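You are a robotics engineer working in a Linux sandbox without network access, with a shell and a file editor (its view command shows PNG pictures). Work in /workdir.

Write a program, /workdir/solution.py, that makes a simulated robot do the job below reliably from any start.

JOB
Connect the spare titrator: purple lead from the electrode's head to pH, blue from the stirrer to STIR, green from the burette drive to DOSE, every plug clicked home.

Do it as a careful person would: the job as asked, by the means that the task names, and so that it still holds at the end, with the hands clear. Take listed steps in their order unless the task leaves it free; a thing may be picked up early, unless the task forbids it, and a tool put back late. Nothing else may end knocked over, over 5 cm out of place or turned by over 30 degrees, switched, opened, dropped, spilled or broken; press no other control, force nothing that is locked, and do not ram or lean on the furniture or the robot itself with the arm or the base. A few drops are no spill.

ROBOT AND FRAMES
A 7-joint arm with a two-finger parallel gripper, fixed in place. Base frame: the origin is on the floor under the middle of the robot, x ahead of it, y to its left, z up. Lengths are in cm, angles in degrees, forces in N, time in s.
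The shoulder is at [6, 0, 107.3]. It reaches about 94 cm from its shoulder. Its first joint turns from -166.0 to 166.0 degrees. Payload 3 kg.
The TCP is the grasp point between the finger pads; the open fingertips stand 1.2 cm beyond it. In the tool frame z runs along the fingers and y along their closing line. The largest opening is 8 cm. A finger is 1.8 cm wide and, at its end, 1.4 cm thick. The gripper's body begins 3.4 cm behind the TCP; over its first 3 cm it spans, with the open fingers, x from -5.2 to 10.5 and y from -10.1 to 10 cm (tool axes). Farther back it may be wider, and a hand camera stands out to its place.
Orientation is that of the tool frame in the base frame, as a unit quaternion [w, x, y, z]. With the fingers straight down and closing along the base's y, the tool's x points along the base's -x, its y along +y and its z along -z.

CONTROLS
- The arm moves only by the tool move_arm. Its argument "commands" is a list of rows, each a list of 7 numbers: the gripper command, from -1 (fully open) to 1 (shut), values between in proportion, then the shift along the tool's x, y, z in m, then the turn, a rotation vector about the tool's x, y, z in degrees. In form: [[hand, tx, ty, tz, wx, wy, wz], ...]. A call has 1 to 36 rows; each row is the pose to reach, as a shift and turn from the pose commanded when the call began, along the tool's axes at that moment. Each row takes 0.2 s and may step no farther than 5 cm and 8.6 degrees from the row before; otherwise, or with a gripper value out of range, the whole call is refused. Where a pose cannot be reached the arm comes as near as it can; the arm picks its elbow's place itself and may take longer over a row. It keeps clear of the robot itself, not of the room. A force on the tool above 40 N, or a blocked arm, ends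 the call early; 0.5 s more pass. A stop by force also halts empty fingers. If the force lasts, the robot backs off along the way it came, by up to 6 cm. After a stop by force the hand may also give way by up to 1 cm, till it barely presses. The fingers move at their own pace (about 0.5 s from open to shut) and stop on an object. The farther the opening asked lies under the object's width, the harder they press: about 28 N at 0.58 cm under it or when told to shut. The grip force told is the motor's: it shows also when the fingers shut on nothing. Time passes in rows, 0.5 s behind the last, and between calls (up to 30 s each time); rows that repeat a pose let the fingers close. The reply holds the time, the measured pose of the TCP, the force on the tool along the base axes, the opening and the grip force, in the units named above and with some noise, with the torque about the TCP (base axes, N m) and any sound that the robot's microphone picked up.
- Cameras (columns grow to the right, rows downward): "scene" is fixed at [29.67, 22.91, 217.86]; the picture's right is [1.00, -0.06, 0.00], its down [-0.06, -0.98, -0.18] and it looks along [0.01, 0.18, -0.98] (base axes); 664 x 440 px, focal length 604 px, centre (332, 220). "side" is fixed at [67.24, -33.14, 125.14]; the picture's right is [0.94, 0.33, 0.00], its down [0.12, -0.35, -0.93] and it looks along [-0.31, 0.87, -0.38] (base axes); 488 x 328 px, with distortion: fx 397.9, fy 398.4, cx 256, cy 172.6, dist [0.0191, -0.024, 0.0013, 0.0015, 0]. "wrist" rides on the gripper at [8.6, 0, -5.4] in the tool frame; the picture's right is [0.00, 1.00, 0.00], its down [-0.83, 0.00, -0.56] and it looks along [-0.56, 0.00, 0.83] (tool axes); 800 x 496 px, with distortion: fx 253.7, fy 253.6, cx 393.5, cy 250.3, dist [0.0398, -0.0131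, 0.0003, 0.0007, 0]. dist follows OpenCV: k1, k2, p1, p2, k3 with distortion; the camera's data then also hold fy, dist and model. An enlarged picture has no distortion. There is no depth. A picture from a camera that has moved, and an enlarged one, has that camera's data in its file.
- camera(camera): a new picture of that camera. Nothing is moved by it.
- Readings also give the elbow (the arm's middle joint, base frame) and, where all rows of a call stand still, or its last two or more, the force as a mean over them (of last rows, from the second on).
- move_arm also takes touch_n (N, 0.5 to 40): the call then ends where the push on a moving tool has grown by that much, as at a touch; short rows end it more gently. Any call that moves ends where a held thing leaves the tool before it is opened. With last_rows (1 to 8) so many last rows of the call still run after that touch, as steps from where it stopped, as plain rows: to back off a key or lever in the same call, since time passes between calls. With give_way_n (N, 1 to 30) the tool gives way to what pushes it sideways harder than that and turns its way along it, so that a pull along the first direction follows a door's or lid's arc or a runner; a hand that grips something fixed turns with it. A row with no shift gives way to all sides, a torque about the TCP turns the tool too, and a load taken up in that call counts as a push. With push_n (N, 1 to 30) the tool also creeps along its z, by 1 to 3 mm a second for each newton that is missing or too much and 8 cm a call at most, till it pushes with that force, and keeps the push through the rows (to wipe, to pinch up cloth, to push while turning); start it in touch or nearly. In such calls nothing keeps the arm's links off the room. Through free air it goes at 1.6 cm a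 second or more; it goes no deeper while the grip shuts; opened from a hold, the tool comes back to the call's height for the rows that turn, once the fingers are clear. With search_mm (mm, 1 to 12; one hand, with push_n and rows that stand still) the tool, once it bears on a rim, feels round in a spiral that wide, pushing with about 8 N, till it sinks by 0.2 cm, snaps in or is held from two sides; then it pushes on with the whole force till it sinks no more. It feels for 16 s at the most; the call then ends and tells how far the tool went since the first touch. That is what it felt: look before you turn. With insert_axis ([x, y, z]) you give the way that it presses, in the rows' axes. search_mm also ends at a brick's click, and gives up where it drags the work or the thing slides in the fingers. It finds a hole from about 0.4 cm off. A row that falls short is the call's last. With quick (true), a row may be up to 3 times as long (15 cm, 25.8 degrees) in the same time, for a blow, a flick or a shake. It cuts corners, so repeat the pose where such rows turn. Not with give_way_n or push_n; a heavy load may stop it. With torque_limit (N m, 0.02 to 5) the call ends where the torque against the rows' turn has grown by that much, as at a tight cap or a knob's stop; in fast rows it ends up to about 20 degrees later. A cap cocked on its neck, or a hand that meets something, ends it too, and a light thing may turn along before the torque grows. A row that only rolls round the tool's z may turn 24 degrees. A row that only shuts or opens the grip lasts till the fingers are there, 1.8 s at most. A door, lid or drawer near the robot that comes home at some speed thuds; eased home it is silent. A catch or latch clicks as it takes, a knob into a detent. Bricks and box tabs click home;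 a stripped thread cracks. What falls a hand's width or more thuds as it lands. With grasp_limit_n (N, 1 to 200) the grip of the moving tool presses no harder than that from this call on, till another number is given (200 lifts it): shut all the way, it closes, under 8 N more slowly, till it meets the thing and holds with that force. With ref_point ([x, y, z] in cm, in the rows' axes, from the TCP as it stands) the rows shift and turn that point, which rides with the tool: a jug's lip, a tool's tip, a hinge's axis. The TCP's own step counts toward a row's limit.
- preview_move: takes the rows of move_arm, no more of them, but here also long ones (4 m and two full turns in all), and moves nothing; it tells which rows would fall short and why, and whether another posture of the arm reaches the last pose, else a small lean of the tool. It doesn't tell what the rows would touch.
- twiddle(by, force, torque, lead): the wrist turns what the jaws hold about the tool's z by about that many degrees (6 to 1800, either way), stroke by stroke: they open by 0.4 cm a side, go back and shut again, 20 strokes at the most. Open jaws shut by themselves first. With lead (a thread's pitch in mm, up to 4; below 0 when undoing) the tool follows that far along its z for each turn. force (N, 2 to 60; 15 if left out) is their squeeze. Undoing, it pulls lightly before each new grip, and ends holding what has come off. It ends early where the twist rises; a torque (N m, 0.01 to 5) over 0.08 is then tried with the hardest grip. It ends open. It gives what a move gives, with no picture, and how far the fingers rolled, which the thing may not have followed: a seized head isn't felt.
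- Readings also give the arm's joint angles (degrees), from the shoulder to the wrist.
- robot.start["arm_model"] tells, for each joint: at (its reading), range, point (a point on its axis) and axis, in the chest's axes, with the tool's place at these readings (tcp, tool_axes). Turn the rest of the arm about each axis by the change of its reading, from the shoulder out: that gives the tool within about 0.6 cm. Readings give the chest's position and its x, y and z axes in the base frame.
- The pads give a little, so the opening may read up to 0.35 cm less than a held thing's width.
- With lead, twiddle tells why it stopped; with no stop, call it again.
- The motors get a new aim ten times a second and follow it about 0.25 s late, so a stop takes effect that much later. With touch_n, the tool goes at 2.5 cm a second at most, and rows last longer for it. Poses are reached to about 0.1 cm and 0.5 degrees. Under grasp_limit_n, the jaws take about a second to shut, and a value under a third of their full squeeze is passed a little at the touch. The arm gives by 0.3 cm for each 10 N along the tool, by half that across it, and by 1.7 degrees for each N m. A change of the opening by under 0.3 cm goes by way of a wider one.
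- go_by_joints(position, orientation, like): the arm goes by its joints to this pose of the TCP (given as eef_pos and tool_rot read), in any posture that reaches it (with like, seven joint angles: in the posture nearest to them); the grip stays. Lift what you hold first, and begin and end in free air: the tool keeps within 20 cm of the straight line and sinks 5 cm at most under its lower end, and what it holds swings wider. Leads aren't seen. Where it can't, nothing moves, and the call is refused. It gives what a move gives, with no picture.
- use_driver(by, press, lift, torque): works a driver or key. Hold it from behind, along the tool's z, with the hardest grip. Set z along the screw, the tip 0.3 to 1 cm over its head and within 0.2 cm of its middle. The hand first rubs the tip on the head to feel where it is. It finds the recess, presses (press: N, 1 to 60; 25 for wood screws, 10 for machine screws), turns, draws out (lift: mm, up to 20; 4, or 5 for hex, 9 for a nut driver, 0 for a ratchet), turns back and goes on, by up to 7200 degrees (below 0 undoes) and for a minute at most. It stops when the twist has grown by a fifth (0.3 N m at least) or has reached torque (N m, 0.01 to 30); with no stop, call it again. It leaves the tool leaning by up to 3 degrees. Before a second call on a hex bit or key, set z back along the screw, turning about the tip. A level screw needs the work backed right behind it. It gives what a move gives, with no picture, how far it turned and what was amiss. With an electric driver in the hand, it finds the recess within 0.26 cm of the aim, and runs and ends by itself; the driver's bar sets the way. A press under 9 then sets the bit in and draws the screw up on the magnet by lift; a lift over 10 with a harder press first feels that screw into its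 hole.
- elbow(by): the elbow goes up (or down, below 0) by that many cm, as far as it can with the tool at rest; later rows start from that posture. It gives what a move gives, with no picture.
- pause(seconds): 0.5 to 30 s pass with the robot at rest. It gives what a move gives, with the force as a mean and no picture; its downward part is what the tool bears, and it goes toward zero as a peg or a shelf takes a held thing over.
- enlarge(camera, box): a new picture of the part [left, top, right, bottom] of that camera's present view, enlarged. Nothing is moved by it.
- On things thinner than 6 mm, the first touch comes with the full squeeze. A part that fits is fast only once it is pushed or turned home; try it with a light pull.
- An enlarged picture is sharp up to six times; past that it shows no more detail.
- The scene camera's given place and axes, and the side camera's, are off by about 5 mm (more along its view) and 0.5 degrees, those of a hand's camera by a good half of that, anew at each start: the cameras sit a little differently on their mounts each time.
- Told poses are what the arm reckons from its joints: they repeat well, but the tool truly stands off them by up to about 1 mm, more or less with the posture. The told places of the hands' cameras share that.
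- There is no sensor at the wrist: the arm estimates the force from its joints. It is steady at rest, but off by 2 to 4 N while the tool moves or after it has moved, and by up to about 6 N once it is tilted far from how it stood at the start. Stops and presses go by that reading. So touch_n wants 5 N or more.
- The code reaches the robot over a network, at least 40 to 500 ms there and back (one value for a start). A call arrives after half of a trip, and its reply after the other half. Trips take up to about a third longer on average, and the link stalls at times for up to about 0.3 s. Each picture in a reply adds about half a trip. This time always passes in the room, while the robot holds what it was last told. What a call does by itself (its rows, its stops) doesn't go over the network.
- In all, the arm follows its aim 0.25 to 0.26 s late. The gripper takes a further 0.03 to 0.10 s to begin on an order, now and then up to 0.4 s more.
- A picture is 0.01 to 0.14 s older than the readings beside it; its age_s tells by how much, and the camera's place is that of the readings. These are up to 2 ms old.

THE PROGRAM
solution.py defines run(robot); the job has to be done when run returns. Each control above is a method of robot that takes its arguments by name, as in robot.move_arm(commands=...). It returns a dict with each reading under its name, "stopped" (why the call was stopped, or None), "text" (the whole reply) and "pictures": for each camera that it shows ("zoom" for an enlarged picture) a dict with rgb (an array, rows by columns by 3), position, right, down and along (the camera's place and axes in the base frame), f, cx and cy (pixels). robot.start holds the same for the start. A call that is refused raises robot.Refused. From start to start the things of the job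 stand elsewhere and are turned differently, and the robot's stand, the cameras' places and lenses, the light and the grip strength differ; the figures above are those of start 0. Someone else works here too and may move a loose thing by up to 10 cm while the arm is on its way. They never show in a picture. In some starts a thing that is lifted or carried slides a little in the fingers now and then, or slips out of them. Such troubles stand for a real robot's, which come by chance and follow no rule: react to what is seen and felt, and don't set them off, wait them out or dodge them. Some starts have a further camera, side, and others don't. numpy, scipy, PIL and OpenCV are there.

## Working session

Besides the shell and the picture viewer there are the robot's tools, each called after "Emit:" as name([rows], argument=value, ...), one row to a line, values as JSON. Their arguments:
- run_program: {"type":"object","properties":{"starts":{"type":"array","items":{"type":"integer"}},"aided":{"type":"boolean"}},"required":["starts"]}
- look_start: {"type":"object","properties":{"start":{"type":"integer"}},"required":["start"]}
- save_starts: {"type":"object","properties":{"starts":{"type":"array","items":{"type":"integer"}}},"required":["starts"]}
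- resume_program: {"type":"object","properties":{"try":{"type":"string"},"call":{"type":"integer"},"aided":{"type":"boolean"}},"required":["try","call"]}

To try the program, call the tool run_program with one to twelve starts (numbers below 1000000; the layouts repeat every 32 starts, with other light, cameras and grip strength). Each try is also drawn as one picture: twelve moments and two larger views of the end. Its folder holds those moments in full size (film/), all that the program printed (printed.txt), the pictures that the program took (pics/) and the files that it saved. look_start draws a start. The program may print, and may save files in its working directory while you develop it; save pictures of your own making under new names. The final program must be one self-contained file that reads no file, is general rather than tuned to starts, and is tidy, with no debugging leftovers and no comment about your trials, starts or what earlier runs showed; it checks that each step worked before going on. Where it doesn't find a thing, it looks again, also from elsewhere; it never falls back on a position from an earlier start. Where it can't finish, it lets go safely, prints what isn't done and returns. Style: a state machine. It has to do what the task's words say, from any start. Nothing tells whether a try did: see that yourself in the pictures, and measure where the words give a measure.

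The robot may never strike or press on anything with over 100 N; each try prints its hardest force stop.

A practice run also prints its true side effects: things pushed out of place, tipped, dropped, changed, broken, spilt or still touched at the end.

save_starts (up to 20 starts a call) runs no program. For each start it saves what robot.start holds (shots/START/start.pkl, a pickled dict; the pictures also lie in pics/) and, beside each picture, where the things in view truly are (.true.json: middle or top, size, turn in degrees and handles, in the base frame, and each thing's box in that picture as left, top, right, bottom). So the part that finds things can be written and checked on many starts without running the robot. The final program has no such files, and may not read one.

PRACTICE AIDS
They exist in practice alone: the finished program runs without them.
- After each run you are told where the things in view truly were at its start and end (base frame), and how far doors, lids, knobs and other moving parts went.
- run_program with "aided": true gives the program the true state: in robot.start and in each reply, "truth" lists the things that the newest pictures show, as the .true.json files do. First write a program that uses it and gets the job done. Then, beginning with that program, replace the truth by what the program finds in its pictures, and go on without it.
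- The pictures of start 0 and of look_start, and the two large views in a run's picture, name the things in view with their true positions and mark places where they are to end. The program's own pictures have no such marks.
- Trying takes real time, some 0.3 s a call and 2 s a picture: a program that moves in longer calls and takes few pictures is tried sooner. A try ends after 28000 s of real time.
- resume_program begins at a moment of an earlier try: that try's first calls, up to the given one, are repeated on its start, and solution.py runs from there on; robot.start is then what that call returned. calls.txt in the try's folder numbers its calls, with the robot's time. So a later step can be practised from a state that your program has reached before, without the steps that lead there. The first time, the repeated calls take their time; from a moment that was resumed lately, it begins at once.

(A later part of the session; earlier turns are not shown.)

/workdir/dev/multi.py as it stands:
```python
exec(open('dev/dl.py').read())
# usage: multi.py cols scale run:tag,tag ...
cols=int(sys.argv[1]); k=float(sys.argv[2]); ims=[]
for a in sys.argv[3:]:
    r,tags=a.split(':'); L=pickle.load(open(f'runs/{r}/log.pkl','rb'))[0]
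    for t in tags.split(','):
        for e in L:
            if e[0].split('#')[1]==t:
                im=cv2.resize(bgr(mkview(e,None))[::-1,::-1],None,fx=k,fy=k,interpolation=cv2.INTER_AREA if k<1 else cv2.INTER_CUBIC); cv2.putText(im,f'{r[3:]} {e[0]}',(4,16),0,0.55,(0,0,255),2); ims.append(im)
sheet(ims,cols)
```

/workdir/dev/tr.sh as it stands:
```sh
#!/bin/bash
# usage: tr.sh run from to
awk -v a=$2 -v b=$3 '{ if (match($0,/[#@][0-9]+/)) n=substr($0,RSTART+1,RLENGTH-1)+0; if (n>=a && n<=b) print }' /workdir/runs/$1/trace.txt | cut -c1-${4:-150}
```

```bash
cd /workdir && cat src/10_base.py src/60_bench.py
```

```text
"""Connects the titrator's three leads, working from the hand camera alone.

The job is a state machine (class Job):

    search -> survey -> choose                      find and measure the devices and their six sockets
    choose -> locate -> measure -> grasp -> lift    find the next socket's plug and take it
    lift -> carry -> aim -> insert -> release       push it in until it clicks
    release -> choose -> check (-> regrip)          see that it leaves no gap
    choose -> inspect -> finish -> report           look at all plugs once more and take the hand away

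    rake, tow, put_down, lay_down -> locate         move a plug that the hand can't take as it lies
    fumble, unwind -> locate                        begin anew after a failed grasp, or in another posture
    back_off -> carry, put_down                     draw back a plug that didn't go in

Lengths are in cm, angles in degrees, forces in N.
"""
import itertools
from collections import namedtuple
from contextlib import suppress
from functools import cached_property, lru_cache, partial

import cv2
import numpy as np
from scipy.optimize import least_squares
from scipy.spatial.transform import Rotation

UP = np.array([0.0, 0.0, 1.0])
HUES = {"purple": (265, 335), "blue": (195, 240), "green": (95, 160)}


# ---------------------------------------------------------------- geometry

def unit(vector):
    return np.asarray(vector, float) / np.linalg.norm(vector)


def wrap(angle):
    return (angle + 180.0) % 360.0 - 180.0


def heading_of(vector):
    return float(np.degrees(np.arctan2(vector[1], vector[0])))


def rotation(vector):
    return Rotation.from_rotvec(vector, degrees=True).as_matrix()


def rotation_vector(matrix):
    return Rotation.from_matrix(matrix).as_rotvec(degrees=True)


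def level_axes(heading, dip=0.0, roll=0.0):
    """Axes with x along a heading (dipping by dip), y to its left and z on top."""
    return Rotation.from_euler("ZYX", [heading, dip, roll], degrees=True).as_matrix()


def hand_axes(lean):
    """The tool's axes in those of a held plug: camera behind, hand leaning back by lean."""
    return rotation([0, 180 - lean, 0])


def lean_of(hand):
    return float(np.degrees(np.arctan2(-hand.R[2, 0], -hand.R[2, 2])))


class Pose:
    """A place and three axes (the columns of R)."""

    def __init__(self, p, R=None):
        self.p = np.array(p, float)
        self.R = np.eye(3) if R is None else np.array(R, float)

    def __call__(self, points):
        return np.asarray(points, float) @ self.R.T + self.p

    def __mul__(self, other):
        return Pose(self(other.p), self.R @ other.R)

    def inverse(self):
        return Pose(-self.p @ self.R, self.R.T)

    def local(self, points):
        return (np.asarray(points, float) - self.p) @ self.R

    def shifted(self, vector):
        return Pose(self.p + vector, self.R)

    def nudged(self, step):
        """Shifted by step[:3] and turned by step[3:], both in its own axes."""
        return self * Pose(step[:3], rotation(step[3:]))

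    @property
    def heading(self):
        return heading_of(self.R[:, 0])

    @property
    def dip(self):
        return float(np.degrees(np.arcsin(-self.R[2, 0])))


# ---------------------------------------------------------------- the bench
# The bench frame has its origin under the titrator's middle socket, x pointing into the devices and y to the left.

# Blocks that make up each device: from x, to x, half width, height.
DEVICE_BLOCKS = {"titrator": [(0, 14.5, 9.0, 15.5)],
                 "stirrer": [(0, 13, 5.5, 9.3), (4.2, 13.5, 1.3, 19.3), (10.5, 13.5, 1.0, 23.5)],
                 "drive": [(0, 14, 5.1, 10.3), (1.0, 6.2, 2.5, 21.5), (5.5, 14, 5.1, 22.5)]}
CLUTTER_HEIGHT = 10.0
TRACE_STEP = 0.5


class Socket:
    """A socket, and how far the hand must lean back to bring a plug home in it."""

    def __init__(self, name, colour, pose, lean):
        self.name, self.colour, self.pose, self.lean = name, colour, pose, lean
        self.upright = pose.R[2, 0] < -0.5
        self.plugged, self.tries, self.pushes = False, 0, 0


class Loose:
    """A plug that lies on the bench."""

    def __init__(self, colour, pose):
        self.colour, self.pose = colour, pose

    @property
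    def middle(self):
        return self.pose(BODY_MIDDLE)


class Chart:
    """A top view of the bench; rows run toward the devices, columns to the left."""
    CELL = 0.15
    CORNER, EXTENT = np.array([-30.0, -54.0]), np.array([45.0, 108.0])

    def __init__(self, frame):
        self.frame, self.shape = frame, tuple(np.round(self.EXTENT / self.CELL).astype(int))
        self.places = np.indices(self.shape).transpose(1, 2, 0) * self.CELL + self.CORNER
        self.x, self.y = self.places[..., 0], self.places[..., 1]

    def pixels(self, view, height):
        return view.project(self.frame(np.dstack([self.places, np.full(self.shape, height)])))

    def coloured(self, view, colour, height):
        pixels = self.pixels(view, height)
        return (sample(view.masks[colour], pixels) > 0.5) & view.shows(pixels)

    def cells(self, points):
        """The rows and columns under base frame points, kept within the chart."""
        cells = np.round((self.frame.local(points)[..., :2] - self.CORNER) / self.CELL).astype(int)
        return tuple(np.moveaxis(np.clip(cells, 0, np.array(self.shape) - 1), -1, 0))

    def block(self, pose, back, front, half_width):
        """The cells under a rectangle that lies along a pose's x."""
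        rows, columns = self.cells(pose([[back, -half_width, 0], [front, -half_width, 0],
                                         [front, half_width, 0], [back, half_width, 0]]))
        return cv2.fillConvexPoly(np.zeros(self.shape, np.uint8), np.column_stack([columns, rows]), 1) > 0

    def around(self, point, radius):
        """The cells within a radius of a base frame point."""
        return np.linalg.norm(self.places - self.frame.local(point)[:2], axis=2) < radius

    def disc(self, radius):
        size = 2 * int(round(radius / self.CELL)) + 1
        return cv2.getStructuringElement(cv2.MORPH_ELLIPSE, (size, size))

    def grown(self, cells, radius):
        return cv2.dilate(cells.astype(np.float32), self.disc(radius)).astype(cells.dtype)

    def thick(self, cells, radius):
        """Those parts of a mask that a disc of this radius fits into."""
        return cv2.morphologyEx(cells.astype(np.uint8), cv2.MORPH_OPEN, self.disc(radius)) > 0


class Bench:
    """The devices with their sockets, and what else stands and lies before them."""

    def __init__(self, faces, head, views):
        titrator = faces["titrator"]
        self.frame = titrator.shifted(-SOCKET_HEIGHT * UP)
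        self.chart = chart = Chart(self.frame)
        on_titrator = lambda colour: titrator * Pose([0, FACES["titrator"][colour], 0])
        self.sockets = [Socket("pH", "purple", on_titrator("purple"), 29.5),
                        Socket("the electrode's head", "purple", head, 25.0),
                        Socket("the stirrer", "blue", faces["stirrer"], 26.0),
                        Socket("STIR", "blue", on_titrator("blue"), 29.5),
                        Socket("the burette drive", "green", faces["drive"], 26.0),
                        Socket("DOSE", "green", on_titrator("green"), 29.5)]
        self.devices = np.max([chart.block(faces[name], *block[:3]) * np.float32(block[3])
                               for name, blocks in DEVICE_BLOCKS.items() for block in blocks], axis=0)
        bare, shown = zip(*(self.bare(view) for view in views))
        self.ever_bare, shown = np.any(bare, axis=0), np.any(shown, axis=0)
        rows = np.flatnonzero(self.ever_bare.sum(axis=1) > 0.5 * shown.sum(axis=1))
        columns = np.flatnonzero(self.ever_bare.sum(axis=0) > 0.25 * shown.sum(axis=0))
        self.top = np.zeros(chart.shape, bool)
        self.top[rows[0] + 2:, columns[0] + 2:columns[-1] - 1] = True
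        self.depth = -chart.x[rows[0], 0]
        self.inland = cv2.distanceTransform(self.top.astype(np.uint8), cv2.DIST_L2, 3) * chart.CELL + 0.2
        self.clutter = np.zeros(chart.shape, bool)
        for view in views:
            self.note_clutter(view)

    def side(self, pose):
        return self.frame.local(pose.p)[1]

    def out(self, point):
        """How far a point lies before the devices."""
        return -self.frame.local(point)[0]

    def heading(self, pose):
        """The heading of a plug, or of a hand with its camera behind, counted the way the wrist can turn."""
        x, y, _ = pose.R[:, 1] @ self.frame.R
        return wrap(np.degrees(np.arctan2(-x, y)) - 35) + 35

    def bare(self, view):
        """The cells that show the bare bench, and all that the view shows."""
        chart = self.chart
        pixels = chart.pixels(view, 0.0)
        shown, shade = view.shows(pixels), np.log(sample(view.rgb, pixels) + 8)
        light = shade.mean(axis=2)
        hue = shade - light[..., None]
        strip = shown & (np.abs(chart.x + 9) < 7) & (np.abs(chart.y) < 28)
        alike = np.linalg.norm(hue - np.median(hue[strip], axis=0), axis=2) < 0.09
        return shown & alike & (np.abs(light - np.median(light[strip]) + 0.1) < 0.5), shown

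    def leads(self, view, height):
        """The cells under anything that has a lead's colour, if it lies at this height."""
        return np.any([self.chart.coloured(view, colour, height) for colour in HUES], axis=0)

    def cables(self, view, plug):
        """The cells under cables, on the bench or a little over it, but for a plug and its own tail."""
        chart = self.chart
        own = chart.block(plug.pose, -7, 1.8, SHAPES[plug.colour].width / 2 + 0.6)
        return np.any([chart.coloured(view, colour, height) & ~(own & (colour == plug.colour))
                       for colour in HUES for height in (CABLE_RADIUS, 1.0)], axis=0)

    def note_clutter(self, view):
        """Notes what stands on the bench besides the leads, where the devices don't hide it."""
        chart = self.chart
        bare, shown = self.bare(view)
        self.ever_bare |= bare
        leads = chart.grown(self.leads(view, 0.0), 0.45)
        other = self.top & ~bare & ~leads & ((chart.x < -0.8) | ~self.ever_bare) & (self.devices == 0)
        self.clutter = np.where(shown, chart.thick(other & shown, 0.9), self.clutter)

    def heights(self, margin, plugs=()):
        """How high things stand over each cell, with a margin round these loose plugs and more round the rest."""
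        chart = self.chart
        fixed = [self.devices, self.clutter * np.float32(CLUTTER_HEIGHT)]
        fixed += [chart.block(socket.pose, -4, 0, 0.9) * np.float32(SOCKET_HEIGHT + 0.8)
                  for socket in self.sockets if socket.plugged and not socket.upright]
        loose = [np.zeros_like(self.devices)]
        loose += [chart.block(plug.pose, -3.7, 0.9, SHAPES[plug.colour].width / 2) * np.float32(1.3) for plug in plugs]
        return np.maximum(chart.grown(np.max(fixed, axis=0), margin + 0.3),
                          chart.grown(np.max(loose, axis=0), max(margin, 0)))

    def clears(self, heights, points):
        return bool(np.all(points[:, 2] - self.frame.p[2] > heights[self.chart.cells(points)]))

    def plug_patches(self, view, colour, covered):
        """Poses, up to their sense, for the patches of a colour that are as thick as a plug, or as a covered one."""
        chart, height = self.chart, SHAPES[colour].height / 2
        cells = chart.coloured(view, colour, height) & (self.devices == 0)
        if covered:
            cells |= ~chart.thick(~cells, 0.45) & chart.grown(self.leads(view, height), 0.15)
        cells = chart.thick(cells, 0.3 if covered else 0.45)
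        count, labels, stats, _ = cv2.connectedComponentsWithStats(cells.astype(np.uint8))
        seats = view.project([socket.pose(BODY_MIDDLE) for socket in self.sockets if socket.colour == colour])
        for label in range(1, count):
            if 1.3 < stats[label, cv2.CC_STAT_AREA] * chart.CELL ** 2 < 13:
                places = chart.places[labels == label]
                axis = np.linalg.eigh(np.cov(places.T))[1][:, 1]
                middle = self.frame * Pose([*places.mean(axis=0), height], level_axes(heading_of(axis)))
                if np.linalg.norm(seats - view.project(middle.p), axis=1).min() > 1.5 * view.scale(middle.p):
                    yield middle * Pose(-BODY_MIDDLE)

    def plugs_among(self, view, colour, guesses):
        """The plugs that lie on the bench at these guesses, the surest first."""
        found = []
        for guess in guesses:
            pose, seen = fit_lying_plug([view], colour, guess)
            evidence, pose = max(((plug_evidence(view, colour, p), p) for p in (pose, turned_round(pose))),
                                 key=lambda sense: sense[0])
            on_bench = (self.top & self.ever_bare)[self.chart.around(pose(BODY_MIDDLE), 3.5)].mean() > 0.12
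            in_sight = self.clears(self.devices, np.linspace(pose(BODY_MIDDLE), view.camera.p, 60))
            if seen > 0.3 and evidence > 1.1 and on_bench and in_sight:
                found.append((seen + evidence, pose))
        return [Loose(colour, pose) for _, pose in sorted(found, key=lambda plug: -plug[0])]

    def find_plugs(self, view, colour):
        """A lead's loose plugs. Where fewer lie open than it has empty sockets, they are sought under other leads."""
        plugs = self.plugs_among(view, colour, self.plug_patches(view, colour, False))[:2]
        missing = sum(not socket.plugged for socket in self.sockets if socket.colour == colour) - len(plugs)
        if missing > 0:
            guesses = [guess for guess in self.plug_patches(view, colour, True)
                       if all(np.linalg.norm(guess(BODY_MIDDLE) - plug.middle) > 3 for plug in plugs)]
            plugs += self.plugs_among(view, colour, guesses)[:missing]
        return plugs

    def trace_lead(self, view, colour, plug, length):
        """Bench x and y along a lead from the pose of one of its plugs on, as if all of it lay on the bench."""
        own = cv2.GaussianBlur(self.chart.coloured(view, colour, CABLE_RADIUS).astype(np.float32), (0, 0), 1.3)
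        body = plug([[-back, 0, CABLE_RADIUS - SHAPES[colour].height / 2] for back in np.arange(0, 4.6, TRACE_STEP)])
        path = list(self.frame.local(view.on_plane(view.project(body), self.frame.p + CABLE_RADIUS * UP))[:, :2])
        heading, lost = np.radians(heading_of(path[-1] - path[0])), 0
        bends = np.radians(np.arange(-24, 25, 3))[:, None]
        while len(path) * TRACE_STEP < length and lost < 5:
            angles = heading + bends * [1, 1.3, 1.5, 1.6]
            ahead = path[-1] + TRACE_STEP * np.cumsum(np.dstack([np.cos(angles), np.sin(angles)]), axis=1)
            support = sample(own, ((ahead - Chart.CORNER) / Chart.CELL)[..., ::-1])
            best = np.argmax(support.mean(axis=1) - 0.15 * np.abs(bends[:, 0]))
            heading, lost = angles[best, 0], 0 if support[best, 0] > 0.15 else lost + 1
            path.append(ahead[best, 0])
        return np.array(path[:len(path) - lost])
```

```bash
cd /workdir && cat src/65_hand.py src/70_arm.py
```

```text
# ---------------------------------------------------------------- planning for the hand

GRASP_BACK = 2.6      # from a plug's front face to the TCP
GRASP_SPARE = 0.6     # how much wider than the plug the fingers come down: too little for a cable to get between
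SKEW_SLIP = 0.013     # how far a plug slides forward for each degree that the shutting fingers turn it
LOW_GAP = 0.14        # from the bench to the fingertips, for a deep grip or to pinch a cable
RAKE_GAP = 0.25       # where they are to draw a cable along without scraping the bench
HIGH_GAP = 0.44       # and where they are to pass over cables
SAFE_INLAND = 3.0     # a plug nearer than this to the bench's edge is in danger of falling
FINGER_THICKNESS = 1.4
RAKE_REACH = 26.0     # how far from a plug its cable is raked or pinched at the most
LEAD_LENGTH = 54.0    # from one plug's front to the other's, at the most
TOW_OPENING, TOW_LIFT, TOW_LENGTH = 1.6, 1.5, 8.0
TOW_RELEASE = 5.0     # wide enough for a cable not to stay on a pad


def prism(profile, half_width):
    """Points on a part of the hand that has this profile in the tool's x and z."""
    corners = np.array(profile, float)
    rim = np.vstack([np.linspace(a, b, int(np.linalg.norm(b - a)) + 1, endpoint=False)
                     for a, b in zip(corners, np.roll(corners, -1, axis=0))])
    across = np.linspace(-half_width, half_width, int(2.5 * half_width) + 2)
    return np.array([[x, y, z] for y in across for x, z in rim])


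HAND_FRONT = prism([(-5.2, -4.65), (-2.9, -4.65), (-2.9, -8.4), (-5.2, -8.4)], 1.4)
HAND = np.vstack([HAND_FRONT,
                  prism([(-1.7, -3.4), (1.7, -3.4), (3.0, -11), (-3.0, -11)], 10.1),
                  prism([(-4.6, -11), (4.6, -11), (4.6, -22), (-4.6, -22)], 9.0),
                  prism([(7.45, -6.2), (9.45, -4.85), (11.1, -7.0), (9.1, -8.5), (3.0, -10.0)], 1.3)])
FINGER_PROFILE = [(-0.86, 0.95), (-0.6, 1.2), (0.6, 1.2), (0.86, 0.95), (1.0, -3.4), (-1.0, -3.4)]


@lru_cache
def hand_points(opening, closing=False):
    """Points on the hand; when it is closing, also on all that its fingers pass through."""
    if closing:
        return np.vstack([HAND, prism(FINGER_PROFILE, opening / 2 + FINGER_THICKNESS)])
    finger = prism(FINGER_PROFILE, FINGER_THICKNESS / 2)
    return np.vstack([HAND] + [finger + [0, side * (opening + FINGER_THICKNESS) / 2, 0] for side in (-1, 1)])


def tip_drop(lean):
    """How far the fingertips reach below the TCP."""
    return max(z * np.cos(np.radians(lean)) + x * np.sin(np.radians(lean)) for x, z in FINGER_PROFILE) + 0.03


def hand_at(frame, out, side, height, lean, heading=0.0):
    """A pose of the hand before the devices."""
    return frame * Pose([-out, side, height], level_axes(heading) @ hand_axes(lean))


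def grasp_of(plug, colour, lean, back=GRASP_BACK):
    """The hand's pose for holding a plug."""
    return plug * Pose([-back, 0, LOW_GAP + tip_drop(lean) - SHAPES[colour].height / 2], hand_axes(lean))


# A way to take a lying plug: the hand's lean, its skew to the plug, how far back it holds it,
# whether it takes no heed of the plug's dip, and whether it comes from the pin's end.
Way = namedtuple("Way", "lean skew back level backward")
WAYS_TO_MOVE = [Way(lean, skew, back + SKEW_SLIP * skew, True, backward)
                for backward in (False, True) for back in (1.7, 0.8, 2.4)
                for skew in (0, 15, 30, 40, 48, 55) for lean in (10, 26) if back == 1.7 or skew <= 30]
EASY_WAYS_TO_MOVE = [way for way in WAYS_TO_MOVE if way.skew <= 30 and not way.backward]


def ways_to_plug_in(lean):
    return [Way(lean, skew, GRASP_BACK, level, False) for skew in (0, 8, 16, 24) for level in (False, True)]


class Grip:
    """The hand's pose and opening for taking a plug. Fingers that come down askew turn it into line as they shut."""

    def __init__(self, bench, plug, way, cables):
        lying = Pose(plug.pose.p, level_axes(plug.pose.heading)) if way.level else plug.pose
        lying = turned_round(lying) if way.backward else lying
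        slant, skew = np.radians(way.skew), -np.copysign(way.skew, bench.heading(lying))
        aligned = lying * Pose([SKEW_SLIP * way.skew - way.back, 0, 0], level_axes(skew)) * Pose([way.back, 0, 0])
        self.way = way
        self.opening = SHAPES[plug.colour].width / np.cos(slant) + 1.8 * np.tan(slant) + GRASP_SPARE
        self.aligned = turned_round(aligned) if way.backward else aligned
        sweep = np.linspace(-1, 1, 41) * (self.opening / 2 + FINGER_THICKNESS + 0.1)
        swept = aligned([[x - way.back, y, 0] for x in (-0.5, 0, 0.5, 1) for y in sweep])
        gap = HIGH_GAP if cables is not None and cables[bench.chart.cells(swept)].any() else LOW_GAP
        pose = grasp_of(aligned, plug.colour, way.lean, way.back)
        lowest = pose([[x, 0, z] for x, z in FINGER_PROFILE])[:, 2].min() - bench.frame.p[2]
        self.pose = pose.shifted(max(gap - lowest, 0) * UP)


def plan_grip(bench, heights, plug, ways, cables=None):
    """A grip in the first of these ways that the hand has room for, or None."""
    for way in ways:
        grip = Grip(bench, plug, way, cables)
        points = grip.pose(hand_points(round(grip.opening, 1), closing=True))
        if bench.heading(grip.pose) > -125 and bench.clears(heights, points):
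            return grip
    return None


def elbow_room(bench, plug):
    """The cells that have to be free of other plugs before a plug is drawn out from the devices."""
    chart, out = bench.chart, bench.out(plug.middle)
    beside = np.abs(chart.y - bench.frame.local(plug.middle)[1]) < 5.2
    return beside & (-chart.x > out) & (-chart.x < max(out, 8) + 5)


def plan_spot(bench, view, plug, others, taboo, held):
    """The nearest pose in which to lay a plug so that it is safe and can be taken for its socket, or None.

    It is laid with its pin turned toward the devices, and with room for its cable to swing it back.
    """
    chart, heights, cables = bench.chart, bench.heights(0.8, others), bench.cables(view, plug)
    x, y, _ = bench.frame.local(plug.middle)
    heading, spots = bench.heading(plug.pose), []
    lying = lambda place, angle: bench.frame * Pose([*place, 0.65], level_axes(angle)) * Pose(-BODY_MIDDLE)
    for dx, dy in itertools.product(np.arange(-10, 8.0), np.arange(-10, 11.0)):
        cell = chart.cells(bench.frame([x + dx, y + dy, 0]))
        if bench.inland[cell] > SAFE_INLAND + 1.7 and not taboo[cell]:
            limit = np.interp(-x - dx, [10, 14], [62, 90])
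            spot = lying((x + dx, y + dy), np.clip(heading, -limit, limit))
            under = cables[chart.cells(spot([[a, b, 0] for a in (-3, -2, -1, 0) for b in np.arange(-2, 2.1, 0.25)]))]
            stretch = dy * np.sin(np.radians(heading))
            crowding = sum(max(6 - np.linalg.norm(other.middle - spot(BODY_MIDDLE)), 0) for other in others)
            cost = np.hypot(dx, dy) + max(2 * stretch, -0.5 * stretch) + 2.5 * under.any() + 2 * crowding
            spots.append((cost, (x + dx, y + dy), spot))

    def takeable(place, limit):
        swung = lying(place, np.copysign(min(abs(heading) + 10, limit), heading))
        return plan_grip(bench, heights, Loose(plug.colour, swung), ways_to_plug_in(29.5))

    nearest, most = None, np.inf
    for cost, place, spot in sorted(spots, key=lambda spot: spot[0]):
        if cost > most:
            break
        if bench.clears(heights, (spot * held.inverse())(hand_points(4.0, closing=True))) and takeable(place, 98):
            if takeable(place, 125):
                return spot
            if nearest is None:
                nearest, most = spot, cost + 4
    return nearest


def between(start, end, count):
    """Poses spread evenly along a straight move."""
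    spin = rotation_vector(start.R.T @ end.R)
    shares = np.arange(1, count + 1) / count
    return [Pose(start.p + (end.p - start.p) * share, start.R @ rotation(spin * share)) for share in shares]


# A move of the fingers that draws a cable; it is wary where it may pull at a connected lead.
Stroke = namedtuple("Stroke", "opening start end wary")
# How a raking finger may be set down: its cost, the room it leaves to the cable, and the hand's lean.
RAKE_STANCES = ((0, 0.8, 27), (1.5, 0.4, 27), (3, 0.4, 33))


def rake_starts(bench, heights, lead):
    """Poses in which a fingertip stands right behind a lead, as (cost, opening, pose, index of the lead's point)."""
    radii = np.interp(TRACE_STEP * np.arange(len(lead)) - BODY_LENGTH, [0, SLEEVE_LENGTH], [1.1, CABLE_RADIUS])
    for index in range(2, len(lead) - 2, 2):
        run = lead[index + 2] - lead[index - 2]
        if abs(run[1]) < 0.6 * np.linalg.norm(run):
            continue
        nearby = np.abs(np.arange(len(lead)) - index) < 9
        for opening, finger in ((0.0, 0), (3.0, -1), (3.0, 1), (7.6, -1), (7.6, 1)):
            touched = nearby & (np.abs(lead[:, 1] - lead[index, 1]) < (0.8 if finger else 1.5))
            innermost = np.max(lead[touched, 0] + radii[touched])
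            for (cost, spare, lean), heading in itertools.product(RAKE_STANCES, (0, -15, 15)):
                tip = hand_at(bench.frame, -innermost - spare, lead[index, 1], RAKE_GAP + tip_drop(lean), lean, heading)
                pose = tip * Pose([0, -finger * (opening + FINGER_THICKNESS) / 2, 0])
                if bench.clears(heights, pose(hand_points(opening))):
                    yield cost + abs(heading) / 6 + opening / 5, opening, pose, index
                    break


def rake_end(bench, start, length):
    """Where a stroke ends. The hand straightens on the way, so that its camera rises clear of the other leads."""
    straightening = min(2 * length, lean_of(start) - 10)
    return Pose(start.p - length * bench.frame.R[:, 0], start.R @ rotation([0, straightening, 0]))


def raked(bench, plug, hook, reach):
    """Where a plug will lie when its lead, at reach from its front, is drawn out to hook (bench x and y)."""
    heading = bench.heading(plug.pose)
    angle = max(90 - 6 * (reach - 4), 25)
    angle = np.copysign(min(angle, abs(heading)) if reach > 4 else angle, heading)
    chord = level_axes((angle + np.copysign(90, heading)) / 2 if reach > 4 else angle)[:2, 0]
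    return Loose(plug.colour, bench.frame * Pose([*(hook + reach * chord), 0.65], level_axes(angle)))


def plan_rake(bench, view, plug, others, earlier, margin):
    """A stroke of the fingertips that draws a plug to where it can be taken, or None.

    It keeps the fingertips off cables, other plugs and connected leads, and away from the starts of earlier strokes.
    """
    chart, outward = bench.chart, -bench.frame.R[:, 0]
    crowded, fixed = bench.heights(margin, others), bench.heights(margin)
    roomy = np.maximum(bench.heights(0.9), crowded)
    lead, cables = bench.trace_lead(view, plug.colour, plug.pose, RAKE_REACH), bench.leads(view, CABLE_RADIUS)
    connected = np.zeros(chart.shape, bool)
    for colour in {socket.colour for socket in bench.sockets if socket.plugged} - {plug.colour}:
        connected |= chart.grown(chart.coloured(view, colour, CABLE_RADIUS), 1.2)
    best, least = None, np.inf
    for cost, opening, start, index in rake_starts(bench, crowded, lead):
        tips = start([[0.6, side * (opening / 2 + y), 1.2] for side in (-1, 1) for y in (0.1, 0.7, 1.3)])
        gaps = bench.frame.local(tips)[:, None, :2] - lead
        caught = np.flatnonzero(np.any((np.abs(gaps[..., 1]) < 0.3) & (np.abs(gaps[..., 0] - 1.5) < 1.5), axis=0))
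        index = min([index, *caught])
        reach = TRACE_STEP * index
        cost += (0.6 * abs(reach - 6.5) + 6 * np.any(cables[chart.cells(tips)])
                 + 5 * sum(np.linalg.norm(start.p - pose.p) < 2 for pose in earlier))
        slack, points = bench.frame.local(start.p)[0] - lead[index, 0], hand_points(opening)
        for length in np.arange(1.0, bench.depth - 5.5 + bench.frame.local(start.p)[0], 1.0):
            end = rake_end(bench, start, length)
            if cost + 0.2 * length > least or not bench.clears(fixed, end(points)):
                break
            if length > slack + 2:
                goal = raked(bench, plug, lead[index] - [length - slack + 0.7, 0], reach)
                doubt = 0 if plan_grip(bench, roomy, goal, EASY_WAYS_TO_MOVE) else 8 + 0.5 * abs(bench.out(end.p) - 14)
                snags = connected[chart.cells(np.linspace(tips, tips + length * outward, 16))].any()
                strain = snags * max(6, 2.5 * length - 9)
                total = cost + 0.2 * length + doubt + strain + 3 * (not bench.clears(crowded, end(points)))
                if total < least:
                    best, least = Stroke(opening, start, end, snags), total
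    return best


def plan_tow(bench, view, colour, lead, others, anchored):
    """A pinch and short pull that draws the beginning of a traced lead toward the open, or None.

    The rest of the lead is left slack if it is anchored in a socket, and else isn't pushed toward the bench's edge.
    """
    chart, heights, points = bench.chart, bench.heights(0.3, others), hand_points(TOW_OPENING, closing=True)
    foreign = np.any([chart.coloured(view, other, CABLE_RADIUS) for other in HUES if other != colour], axis=0)
    inland = lambda places: bench.inland[chart.cells(bench.frame(np.column_stack([places, 0 * places[:, 0]])))].min()
    last, tows = min(len(lead) * TRACE_STEP - (16 if anchored else 2), RAKE_REACH), []
    for index, skew in itertools.product(range(11, int(last / TRACE_STEP), 2), (0, 25)):
        hook, rest, heading = lead[index], lead[index:], heading_of(lead[index - 2] - lead[index + 2])
        heading = wrap(heading + 180) if abs(heading) > 110 else heading
        heading -= np.copysign(skew, heading)
        start = hand_at(bench.frame, -hook[0], hook[1], LOW_GAP + tip_drop(10), 10, heading)
        under = start([[x, y, 1.2] for x in (-0.6, 0, 0.6) for y in np.linspace(-2.2, 2.2, 31)])
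        if foreign[chart.cells(under)].any() or not bench.clears(heights, start(points)):
            continue
        for pull in polygon(TOW_LENGTH, 24):
            goal = hook + pull
            drawn = np.linalg.norm(goal - lead[0]) - TRACE_STEP * index
            if anchored:
                safe = np.linalg.norm(goal - rest[-1]) < 0.8 * TRACE_STEP * len(rest)
            else:
                safe = inland(rest + pull) >= np.clip(inland(rest), 1.5, SAFE_INLAND)
            if safe and drawn > 2 and 9 < -goal[0] < bench.depth - 5:
                cost = 0.4 * abs(goal[0] + 13) + 0.05 * index + 0.04 * skew - drawn
                tows.append((cost, start, start.shifted(bench.frame.R[:, :2] @ pull)))
    for _, start, end in sorted(tows, key=lambda tow: tow[0]):
        halfway = between(start, end, 2)[0].shifted(TOW_LIFT * UP)
        if bench.clears(heights, np.vstack([halfway(points), end(hand_points(TOW_RELEASE, closing=True))])):
            return Stroke(TOW_OPENING, start, end, True)
    return None


def plan_route(bench, start, goal, points, floor):
    """Stations from one pose of the hand to another: the lowest clear way, at floor's height or more."""
    heights, frame = bench.heights(0.7) + 0.5, bench.frame
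    clutter = bench.chart.grown(bench.clutter, 0.6) * CLUTTER_HEIGHT

    def moved(pose, out, height):
        x, y, z = frame.local(pose.p)
        return Pose(frame([min(x, -out), y, max(z, height)]), pose.R)

    heading = np.mean([bench.heading(pose) for pose in (start, goal)])
    halfway = frame.R @ level_axes(heading) @ hand_axes((lean_of(start) + lean_of(goal)) / 2)
    for height, out in itertools.product([floor] + [h for h in (16, 22, 28, 34) if h > floor], (-np.inf, 8, 13)):
        over_start, over_goal = moved(start, -np.inf, height), moved(goal, -np.inf, height)
        first, last = moved(start, out, height), moved(goal, out, height)
        middle = Pose((first.p + last.p) / 2, halfway)
        across = between(first, middle, 10) + between(middle, last, 10)
        out_and_in = between(over_start, first, 6) + between(over_goal, last, 6)
        if (all(bench.clears(heights, pose(points)) for pose in across)
                and all(bench.clears(clutter, pose(points)) for pose in out_and_in)):
            break
    return [over_start, first, middle, last, over_goal, goal]


# ---------------------------------------------------------------- the arm

SHOULDER_X = 6.0


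class Arm:
    """Moves the hand through poses and takes pictures with it."""

    def __init__(self, robot):
        self.robot, self.optics, self.asked_opening = robot, Optics(), 8.0
        self.sounds, self.cramped = "", False
        self.note(robot.start)
        self.wide = View(robot.start["pictures"]["wrist"], self.tool, self.opening, self.optics)

    def note(self, reply):
        w, x, y, z = reply["tool_rot"]
        self.tool = Pose(reply["eef_pos"], Rotation.from_quat([x, y, z, w]).as_matrix())
        self.opening = reply["grip_width"]
        self.stopped = bool(reply.get("stopped"))
        self.sounds += str(reply.get("heard", ""))

    def heard(self, sound):
        """Whether a sound was heard since it was last asked for."""
        heard, self.sounds = sound in self.sounds, self.sounds.replace(sound, "")
        return heard

    def reached(self, goal, tolerance):
        """Whether the hand is at a pose. If it isn't although nothing stopped it, the arm's posture is cramped."""
        there = np.linalg.norm(self.tool.p - goal.p) < tolerance
        self.cramped |= not (there or self.stopped)
        return there

    def rows(self, poses):
        """The poses as rows of a call that begins where the hand is."""
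        steps = [self.tool.inverse() * pose for pose in poses]
        grip = float(np.clip(1 - self.asked_opening / 4, -1, 1))
        return [[grip, *(step.p / 100).tolist(), *rotation_vector(step.R).tolist()] for step in steps]

    def move(self, *stations, step=4.6, turn=8.2, **options):
        """Goes through the stations in straight lines; tells whether it came through."""
        path = []
        for last, station in zip((self.tool, *stations), stations):
            steps = max(np.linalg.norm(station.p - last.p) / step,
                        np.linalg.norm(rotation_vector(last.R.T @ station.R)) / turn)
            path += between(last, station, int(np.ceil(steps - 1e-3)))
        while path:
            count = 1
            while count < min(36, len(path)) and np.linalg.norm(rotation_vector(self.tool.R.T @ path[count].R)) < 165:
                count += 1
            self.note(self.robot.move_arm(commands=self.rows(path[:count]), **options))
            if self.stopped or not self.reached(path[count - 1], 0.9):
                return False
            path = path[count:]
        return True

    def lower(self, goal):
        """Comes down on a pose from above, gently at the end, or as far as it can; tells whether it got there."""
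        self.move(goal.shifted(1.2 * UP))
        self.move(*(goal.shifted(height * UP) for height in (0.9, 0.6, 0.36, 0.2, 0.1, 0.04, 0)), touch_n=8)
        return self.reached(goal, 0.5)

    def drag(self, start, end, wary):
        """Draws a cable along a stroke. A wary hand goes slowly; where a lead comes taut, it stops and gives slack."""
        if not wary:
            self.move(start, end, step=1.0)
        elif not self.move(start, end, step=0.4, touch_n=10):
            way_back = start.p - self.tool.p
            way_back *= 2 / max(np.linalg.norm(way_back), 2)
            self.move(self.tool.shifted(0.25 * UP), self.tool.shifted(0.5 * UP + way_back), step=1.0)

    def change_posture(self, goal, swivel):
        """Goes to a pose in free air with the wrist bent the way that leaves it most room; stays put if it can't."""
        bearing = np.degrees(np.arctan2(goal.p[1], goal.p[0] - SHOULDER_X))
        roll = wrap(bearing - np.degrees(np.arctan2(-goal.R[0, 1], goal.R[1, 1])) + 45) - 45
        x, y, z, w = Rotation.from_matrix(goal.R).as_quat().tolist()
        self.cramped = False
        with suppress(self.robot.Refused):
            self.note(self.robot.go_by_joints(position=goal.p.tolist(), orientation=[w, x, y, z],
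                                              like=[bearing - swivel, -10, swivel, 140, 0, 50, roll]))

    def set_opening(self, opening):
        self.asked_opening = opening
        self.note(self.robot.move_arm(commands=self.rows([self.tool] * 2)))

    def press(self, goal, force, step):
        """Creeps toward a pose until the push has grown by force, and takes the load off."""
        if self.move(goal, step=step, touch_n=force) and np.linalg.norm(self.tool.p - goal.p) > 0.2:
            self.move(self.tool.shifted(self.tool.p - goal.p))

    def feel_in(self, direction, force, width):
        """Presses along a direction while feeling round (width in mm) for a hole."""
        self.note(self.robot.move_arm(commands=self.rows([self.tool] * 3), push_n=force, search_mm=width,
                                      insert_axis=(direction @ self.tool.R).tolist()))

    def look(self):
        picture = self.robot.camera(camera="wrist")["pictures"]["wrist"]
        self.wide = View(picture, self.tool, self.opening, self.optics)
        return self.wide

    def zoom(self, points, margin):
        """An enlarged picture of the part of the present view that holds the points, with a margin in cm."""
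        wide = self.wide
        points = wide.tool(self.tool.local(np.atleast_2d(points)))
        pixels = wide.project(points)
        half = np.ptp(pixels, axis=0) / 2 + margin * wide.scale(points[0])
        half = wide.size * np.clip(np.max(half / wide.size), 1 / 12, 0.45)
        middle = np.clip((pixels.min(axis=0) + pixels.max(axis=0)) / 2, half + 1, wide.size - half - 1)
        box = np.round(np.concatenate([middle - half, middle + half])).astype(int).tolist()
        picture = self.robot.enlarge(camera="wrist", box=box)["pictures"]["zoom"]
        return View(picture, self.tool, self.opening, self.optics)
```

```bash
cd /workdir && dev/tr.sh 048_start125 58 150 170
```

```text
   #58 t86 move 7 u23.67 v14.91 z1.78 h85 F [0, 2, 1] w 2.48 [85, 35, 4, 125, 18, 14, -59]   
   #59 t87 move 2 u23.67 v14.91 z1.75 h85 F [-1, 2, 3] w 1.26 [85, 35, 4, 125, 18, 14, -59]   
lift @59 the electrode's head 
   #60 t88 move 2 u23.66 v14.92 z3.68 h85 F [-1, 1, 0] w 1.26 [86, 32, 3, 126, 18, 16, -58]   
lay_down @60 the electrode's head 
     plan_spot purple u25.41 v15.26 z0.75 h100 -> u25.39 v11.64 z0.65 h76
   #61 t89 move 2 u23.46 v12.12 z3.68 h76 F [-2, 0, 0] w 1.26 [87, 34, 1, 123, 19, 16, -52]   
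   #62 t90 move 1 u23.53 v12.05 z2.92 h76 F [-1, 0, 1] w 1.26 [88, 35, 0, 122, 18, 16, -51]   
   #63 t92 move 7 u23.44 v12.07 z1.91 h76 F [-3, -1, 5] w 1.26 [86, 36, 1, 122, 19, 15, -52]   
   #64 t94 move 2 u23.39 v12.10 z2.00 h76 F [-1, 0, 1] w 2.74 [86, 36, 1, 122, 19, 15, -52]   
   #65 t96 move 4 u23.39 v12.08 z6.81 h76 F [0, 2, -2] w 2.74 [87, 29, 0, 124, 17, 20, -50]   
locate @65 the electrode's head 
   #66 t100 move 14 u14.00 v9.97 z26.93 h-0 F [-2, 1, 0] w 2.74 [85, 4, -8, 124, 0, 52, 32]   
measure @67 the electrode's head purple u25.31 v11.97 z0.65 h79
   #68 t103 move 11 u23.87 v12.20 z19.68 h79 F [1, 1, 0] w 1.84 [88, 15, -2, 121, 6, 40, -43]   
     fit_lying_plug u25.43 v11.99 z0.65 h81 dip -0.1 seen 0.60
grasp @69 the electrode's head 
   #70 t106 move 4 u22.83 v13.33 z4.35 h81 F [0, 1, -2] w 1.84 [61, 35, 28, 128, 43, 2, -87]   
     fit_lying_plug u25.32 v11.98 z1.15 h82 dip -10.9 seen 0.76
   #72 t107 move 2 u22.68 v12.43 z2.91 h82 F [0, 2, 2] w 1.84 [36, 51, 50, 128, 42, -10, -103]   
   #73 t110 move 7 u22.59 v12.37 z1.88 h82 F [1, 2, 5] w 1.84 [37, 52, 49, 127, 41, -9, -103]   
   #74 t111 move 2 u22.57 v12.35 z1.89 h82 F [1, 4, 5] w 1.22 [37, 52, 49, 127, 41, -10, -103]   
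lift @74 the electrode's head 
   #75 t112 move 2 u22.60 v12.36 z3.75 h82 F [-1, 2, 1] w 1.22 [35, 50, 51, 129, 42, -8, -102]   
carry @75 the electrode's head 
   #76 t114 move 8 u11.37 v12.07 z33.02 h81 F [0, 1, -1] w 1.22 [27, -15, 43, 135, 42, 50, -83]   
   #77 t119 move 18 u22.59 v-0.06 z23.86 h180 F [0, 0, 2] w 1.22 [49, 24, 38, 118, -117, 48, -50]   
aim @77 the electrode's head 
     fit_held_plug [-0.12, -0.11, -0.35] [-0.0, 9.7, -0.9]
     refit_socket [0.03, -0.04, 0.19] [0.0, 0.0, 0.0]
   #80 t122 move 4 u22.40 v-4.19 z22.98 h180 F [0, 1, 0] w 1.22 [47, 30, 37, 109, -106, 41, -65]   
insert @80 the electrode's head 
   #81 t123 move 4 u22.39 v-4.17 z22.41 h179 F [0, 1, 5] w 1.22 [47, 31, 37, 109, -107, 42, -64]   
   #82 t127 move 14 u22.44 v-4.50 z22.07 h179 F [5, 1, 25] w 1.26 [48, 32, 36, 108, -109, 42, -62]   
release @82 the electrode's head 
   #83 t129 move 2 u22.44 v-4.54 z22.03 h179 F [0, 0, 0] w 2.74 [48, 31, 36, 108, -109, 42, -62]   
   #84 t130 move 2 u22.39 v1.26 z21.24 h180 F [0, 1, 1] w 2.74 [48, 25, 38, 118, -108, 43, -58]   
choose @84 the electrode's head 
check @84 the electrode's head 
   #85 t135 move 22 u22.45 v8.93 z26.64 h22 F [0, 0, -2] w 2.74 [49, 22, 40, 104, -17, 68, 28]   
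   #86 t136 move 3 u22.61 v10.00 z27.05 h-0 F [0, 0, -1] w 2.74 [48, 15, 39, 112, -11, 56, 47]   
     refit_socket [0.03, -0.01, -0.04] [0.0, 0.0, 0.0]
     fit_seated_plug purple NONE
   #88 t138 move 2 u24.53 v10.05 z27.01 h0 F [0, -1, 0] w 2.74 [50, 17, 39, 110, -13, 57, 49]   
     refit_socket [0.0, -0.03, -0.01] [0.0, 0.0, 0.0]
     fit_seated_plug purple NONE
   #90 t140 move 2 u20.51 v10.04 z27.07 h-0 F [0, 2, -1] w 2.74 [46, 12, 39, 115, -10, 56, 44]   
     refit_socket [0.0, -0.01, 0.0] [0.0, 0.0, 0.0]
     fit_seated_plug purple NONE
choose @91 the electrode's head 
locate @91 the electrode's head 
unwind @91 the electrode's head 
   #92 t142 move 2 u20.46 v14.91 z26.95 h-0 F [1, 1, 0] w 2.74 [46, 5, 41, 124, -4, 53, 44]   
   #93 t144 go_b 0 u14.31 v16.00 z29.94 h0 F [0, 2, -1] w 2.74 [78, -6, 4, 131, 0, 55, 36]   
locate @93 the electrode's head 
   #94 t145 move 2 u13.94 v9.98 z26.98 h-0 F [0, 1, 1] w 2.74 [75, 4, 2, 124, 0, 53, 32]   
     plan_tow purple from [16.2 17.6] len 54.0 -> u18.72 v5.19 z1.46 h12 => u18.72 v13.19 z1.46 h12
   #96 t147 move 2 u9.09 v10.00 z27.03 h0 F [0, 0, -1] w 2.74 [72, 0, 0, 129, 0, 52, 28]   
   #98 t150 move 6 u28.03 v9.95 z26.91 h-0 F [1, 0, 0] w 2.74 [84, 18, 4, 104, -2, 58, 44]   
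   #100 t154 move 10 u-9.14 v10.06 z26.95 h-0 F [0, 1, 0] w 2.74 [62, -10, -10, 139, -2, 50, 9]   
   #102 t156 move 4 u-25.97 v10.02 z26.92 h0 F [0, 1, 0] w 2.74 [52, -9, -20, 138, -4, 50, -10]   
tow @103 the electrode's head 
   #104 t161 move 12 u18.77 v6.23 z3.90 h12 F [0, 0, -1] w 1.66 [86, 35, -6, 120, -2, 15, 26]   
   #105 t162 move 1 u18.65 v5.14 z2.65 h12 F [-1, 0, 1] w 1.66 [84, 38, -6, 118, -2, 15, 25]   
   #106 t164 move 7 u18.76 v5.13 z1.65 h12 F [-2, 0, 4] w 1.66 [84, 40, -5, 117, -2, 14, 26]   
   #107 t165 move 2 u18.77 v5.15 z1.44 h12 F [-1, 0, 1] w 0.0 [85, 40, -5, 117, -2, 14, 26]   
   #108 t171 move 24 u18.70 v13.20 z3.00 h12 F [0, 1, 0] w 0.0 [92, 31, -8, 131, -4, 9, 32]   
   #109 t172 move 1 u18.72 v13.24 z1.94 h12 F [-1, 1, 0] w 0.0 [92, 33, -8, 131, -4, 8, 32]   
   #110 t173 move 2 u18.72 v13.24 z1.96 h12 F [-1, 2, 0] w 5.0 [93, 33, -9, 131, -4, 8, 33]   
   #111 t175 move 2 u18.66 v13.20 z6.96 h12 F [0, 1, -1] w 5.0 [94, 25, -10, 133, -5, 13, 32]   
locate @111 the electrode's head 
   #112 t177 move 6 u14.01 v9.96 z27.01 h0 F [1, 2, -1] w 5.0 [89, 4, -12, 123, 1, 53, 31]   
     plan_tow purple from [12.2 23.5] len 54.0 -> u21.59 v6.11 z1.46 h16 => u21.59 v14.11 z1.46 h16
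   #114 t179 move 2 u9.00 v9.99 z26.97 h0 F [0, 0, 0] w 5.0 [86, 0, -13, 128, 0, 52, 28]   
   #116 t182 move 6 u28.09 v9.99 z27.04 h0 F [1, 1, 0] w 5.0 [97, 18, -10, 104, 3, 58, 41]   
   #118 t186 move 10 u-9.09 v10.09 z26.77 h-0 F [1, 0, 0] w 5.0 [81, -11, -28, 139, -6, 50, 12]   
   #120 t188 move 4 u-25.98 v9.93 z27.04 h-0 F [0, 1, -1] w 5.0 [70, -10, -38, 138, -8, 51, -7]   
tow @121 the electrode's head 
   #122 t193 move 12 u21.50 v7.19 z3.94 h16 F [1, 1, -1] w 1.62 [97, 37, -13, 118, 11, 17, 16]   
   #123 t195 move 1 u21.69 v6.14 z2.63 h16 F [0, 1, 0] w 1.62 [96, 40, -13, 116, 14, 16, 12]   
   #124 t198 move 7 u21.62 v6.17 z1.71 h16 F [0, 1, 3] w 1.62 [96, 41, -13, 115, 14, 16, 13]  stopped in row 7: the force on the tool changed by as much a 
   #125 t199 move 2 u21.65 v6.18 z1.71 h16 F [0, 2, 3] w 0.0 [96, 41, -13, 115, 14, 16, 13]   
   #126 t204 move 24 u21.49 v14.07 z2.94 h15 F [0, 1, 1] w 0.0 [104, 33, -14, 129, 14, 10, 18]   
   #127 t205 move 1 u21.55 v14.08 z1.92 h16 F [0, 1, 1] w 0.0 [103, 35, -13, 128, 14, 9, 18]   
   #128 t207 move 2 u21.52 v14.08 z1.91 h16 F [-1, 1, 1] w 4.97 [103, 35, -13, 128, 14, 9, 18]   
   #129 t208 move 2 u21.43 v14.09 z6.90 h16 F [-1, 0, -1] w 4.97 [106, 28, -17, 131, 11, 14, 20]   
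locate @129 the electrode's head 
   #130 t210 move 8 u14.08 v9.98 z26.94 h0 F [0, 1, 0] w 4.97 [105, 4, -28, 124, 3, 53, 30]   
     plan_rake plug u33.37 v5.34 z0.65 h141 -> op 7.6 u27.14 v2.68 z1.61 h-15 => u27.14 v6.68 z1.61 h-15
rake @131 the electrode's head purple u33.37 v5.34 z0.65 h141
   #132 t214 move 10 u27.15 v3.57 z4.12 h-15 F [-1, -1, 0] w 7.56 [120, 51, -36, 108, -15, 15, 83]   
   #133 t215 move 1 u27.09 v2.71 z2.82 h-15 F [-2, 0, 1] w 7.56 [118, 53, -34, 106, -15, 14, 82]   
   #134 t217 move 7 u27.16 v2.67 z1.64 h-15 F [0, 0, 1] w 7.56 [118, 55, -34, 105, -14, 14, 83]   
   #135 t219 move 5 u27.18 v6.71 z1.63 h-15 F [0, 2, 0] w 7.56 [114, 48, -27, 110, -12, 15, 79]   
   #136 t220 move 2 u27.08 v6.76 z6.49 h-15 F [0, 1, 1] w 7.56 [116, 42, -29, 113, -13, 19, 77]   
locate @136 the electrode's head 
   #137 t222 move 8 u14.08 v10.02 z27.08 h-0 F [1, 0, -1] w 7.56 [104, 4, -27, 124, 2, 53, 31]   
measure @138 the electrode's head purple u31.86 v10.26 z0.64 h166
   #139 t228 move 17 u31.44 v8.76 z19.62 h118 F [-1, 1, 1] w 4.57 [96, 28, -8, 100, 11, 51, -82]   
     fit_lying_plug u31.99 v10.27 z0.65 h165 dip 0.0 seen 1.00
grasp @140 the electrode's head 
   #141 t230 move 4 u31.58 v9.63 z3.92 h118 F [-1, 1, -1] w 4.57 [92, 43, -4, 102, 22, 34, -90]   
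     fit_lying_plug u31.98 v10.26 z0.68 h166 dip 0.0 seen 0.68
   #143 t231 move 1 u31.51 v8.65 z2.73 h118 F [-1, 2, 0] w 4.57 [92, 45, -3, 99, 21, 34, -91]   
   #144 t234 move 7 u31.62 v8.60 z1.47 h118 F [0, 0, 0] w 4.57 [91, 47, -2, 98, 22, 34, -91]   
   #145 t235 move 2 u31.62 v8.60 z1.47 h118 F [0, 0, 0] w 1.3 [91, 47, -2, 98, 22, 34, -91] thud, thud, thud  
lift @145 the electrode's head 
   #146 t236 move 2 u31.55 v8.67 z3.46 h118 F [0, -1, 0] w 1.3 [91, 45, -3, 99, 21, 35, -91]   
lay_down @146 the electrode's head 
     plan_spot purple u31.98 v10.26 z0.68 h166 -> u32.10 v15.81 z0.65 h90
   #147 t238 move 4 u29.87 v15.71 z3.40 h90 F [1, 1, 0] w 1.3 [101, 37, -7, 117, 30, 21, -67]   
   #148 t239 move 1 u29.86 v15.85 z2.67 h90 F [1, 2, 0] w 1.3 [100, 38, -6, 117, 31, 21, -68]   
   #149 t241 move 7 u29.87 v15.73 z1.62 h90 F [0, 1, 0] w 1.3 [99, 39, -5, 116, 31, 20, -68]   
   #150 t243 move 2 u29.87 v15.73 z1.63 h90 F [0, 1, 0] w 2.77 [99, 39, -5, 116, 31, 20, -68]   
```

```bash
cd /workdir && dev/tr.sh 048_start125 0 58 140 | grep -v "^   #" ; python3 -W ignore dev/multi.py 2 0.9 048_start125:71,78,95,113,137,142; ls runs/048_start125 runs/048_start125/pics | head -80
```

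```text
search @0  
survey @2  
choose @15  
locate @15 pH 
measure @17 pH green u21.70 v18.62 z0.64 h95
     fit_lying_plug u21.80 v18.52 z0.64 h94 dip 0.1 seen 1.00
grasp @19 pH 
     fit_lying_plug u21.82 v18.56 z0.62 h94 dip -1.0 seen 0.86
lift @24 pH 
lay_down @25 pH 
     plan_spot green u21.82 v18.56 z0.62 h94 -> u21.82 v16.44 z0.65 h90
locate @30 pH 
measure @32 pH purple u-22.36 v7.36 z0.65 h-81
     fit_lying_plug u-22.32 v7.48 z0.66 h-80 dip -0.2 seen 1.00
grasp @34 pH 
     fit_lying_plug u-22.26 v7.51 z0.83 h-79 dip 0.2 seen 0.74
lift @39 pH 
carry @40 pH 
aim @41 pH 
     fit_held_plug [0.14, -0.03, -0.03] [-0.0, -0.6, -0.8]
     refit_socket [-0.0, -0.06, 0.09] [0.0, 0.0, 0.0]
insert @44 pH 
release @46 pH 
choose @48 pH 
check @48 pH 
     refit_socket [0.03, -0.04, -0.01] [0.0, 0.0, 0.0]
     fit_seated_plug purple [0.01, -0.01, 0.01] [-2.1, 1.1, 0.2]
choose @50 pH 
locate @50 the electrode's head 
measure @52 the electrode's head purple u25.39 v15.39 z0.65 h99
     fit_lying_plug u25.40 v15.24 z0.65 h99 dip -0.1 seen 1.00
grasp @54 the electrode's head 
     fit_lying_plug u25.41 v15.26 z0.75 h100 dip -3.8 seen 0.86
runs/048_start125:
calls.txt
film
film.png
log.pkl
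pics
printed.txt
solution.py
states.pkl
trace.txt

runs/048_start125/pics:
000_scene.json
000_scene.png
000_side.json
000_side.png
000_wrist.json
000_wrist.png
002_wrist.json
002_wrist.png
005_wrist.json
005_wrist.png
007_wrist.json
007_wrist.png
008_zoom.json
008_zoom.png
011_wrist.json
011_wrist.png
012_zoom.json
012_zoom.png
014_wrist.json
014_wrist.png
015_zoom.json
015_zoom.png
016_zoom.json
016_zoom.png
017_zoom.json
017_zoom.png
020_wrist.json
020_wrist.png
022_zoom.json
022_zoom.png
025_zoom.json
025_zoom.png
039_wrist.json
039_wrist.png
041_zoom.json
041_zoom.png
044_zoom.json
044_zoom.png
051_zoom.json
051_zoom.png
053_zoom.json
053_zoom.png
061_zoom.json
061_zoom.png
064_wrist.json
064_wrist.png
066_zoom.json
066_zoom.png
069_zoom.json
069_zoom.png
083_wrist.json
083_wrist.png
085_zoom.json
085_zoom.png
088_zoom.json
088_zoom.png
097_zoom.json
097_zoom.png
098_zoom.json
098_zoom.png
108_zoom.json
108_zoom.png
110_zoom.json
110_zoom.png
112_zoom.json
112_zoom.png
117_wrist.json
117_wrist.png
```

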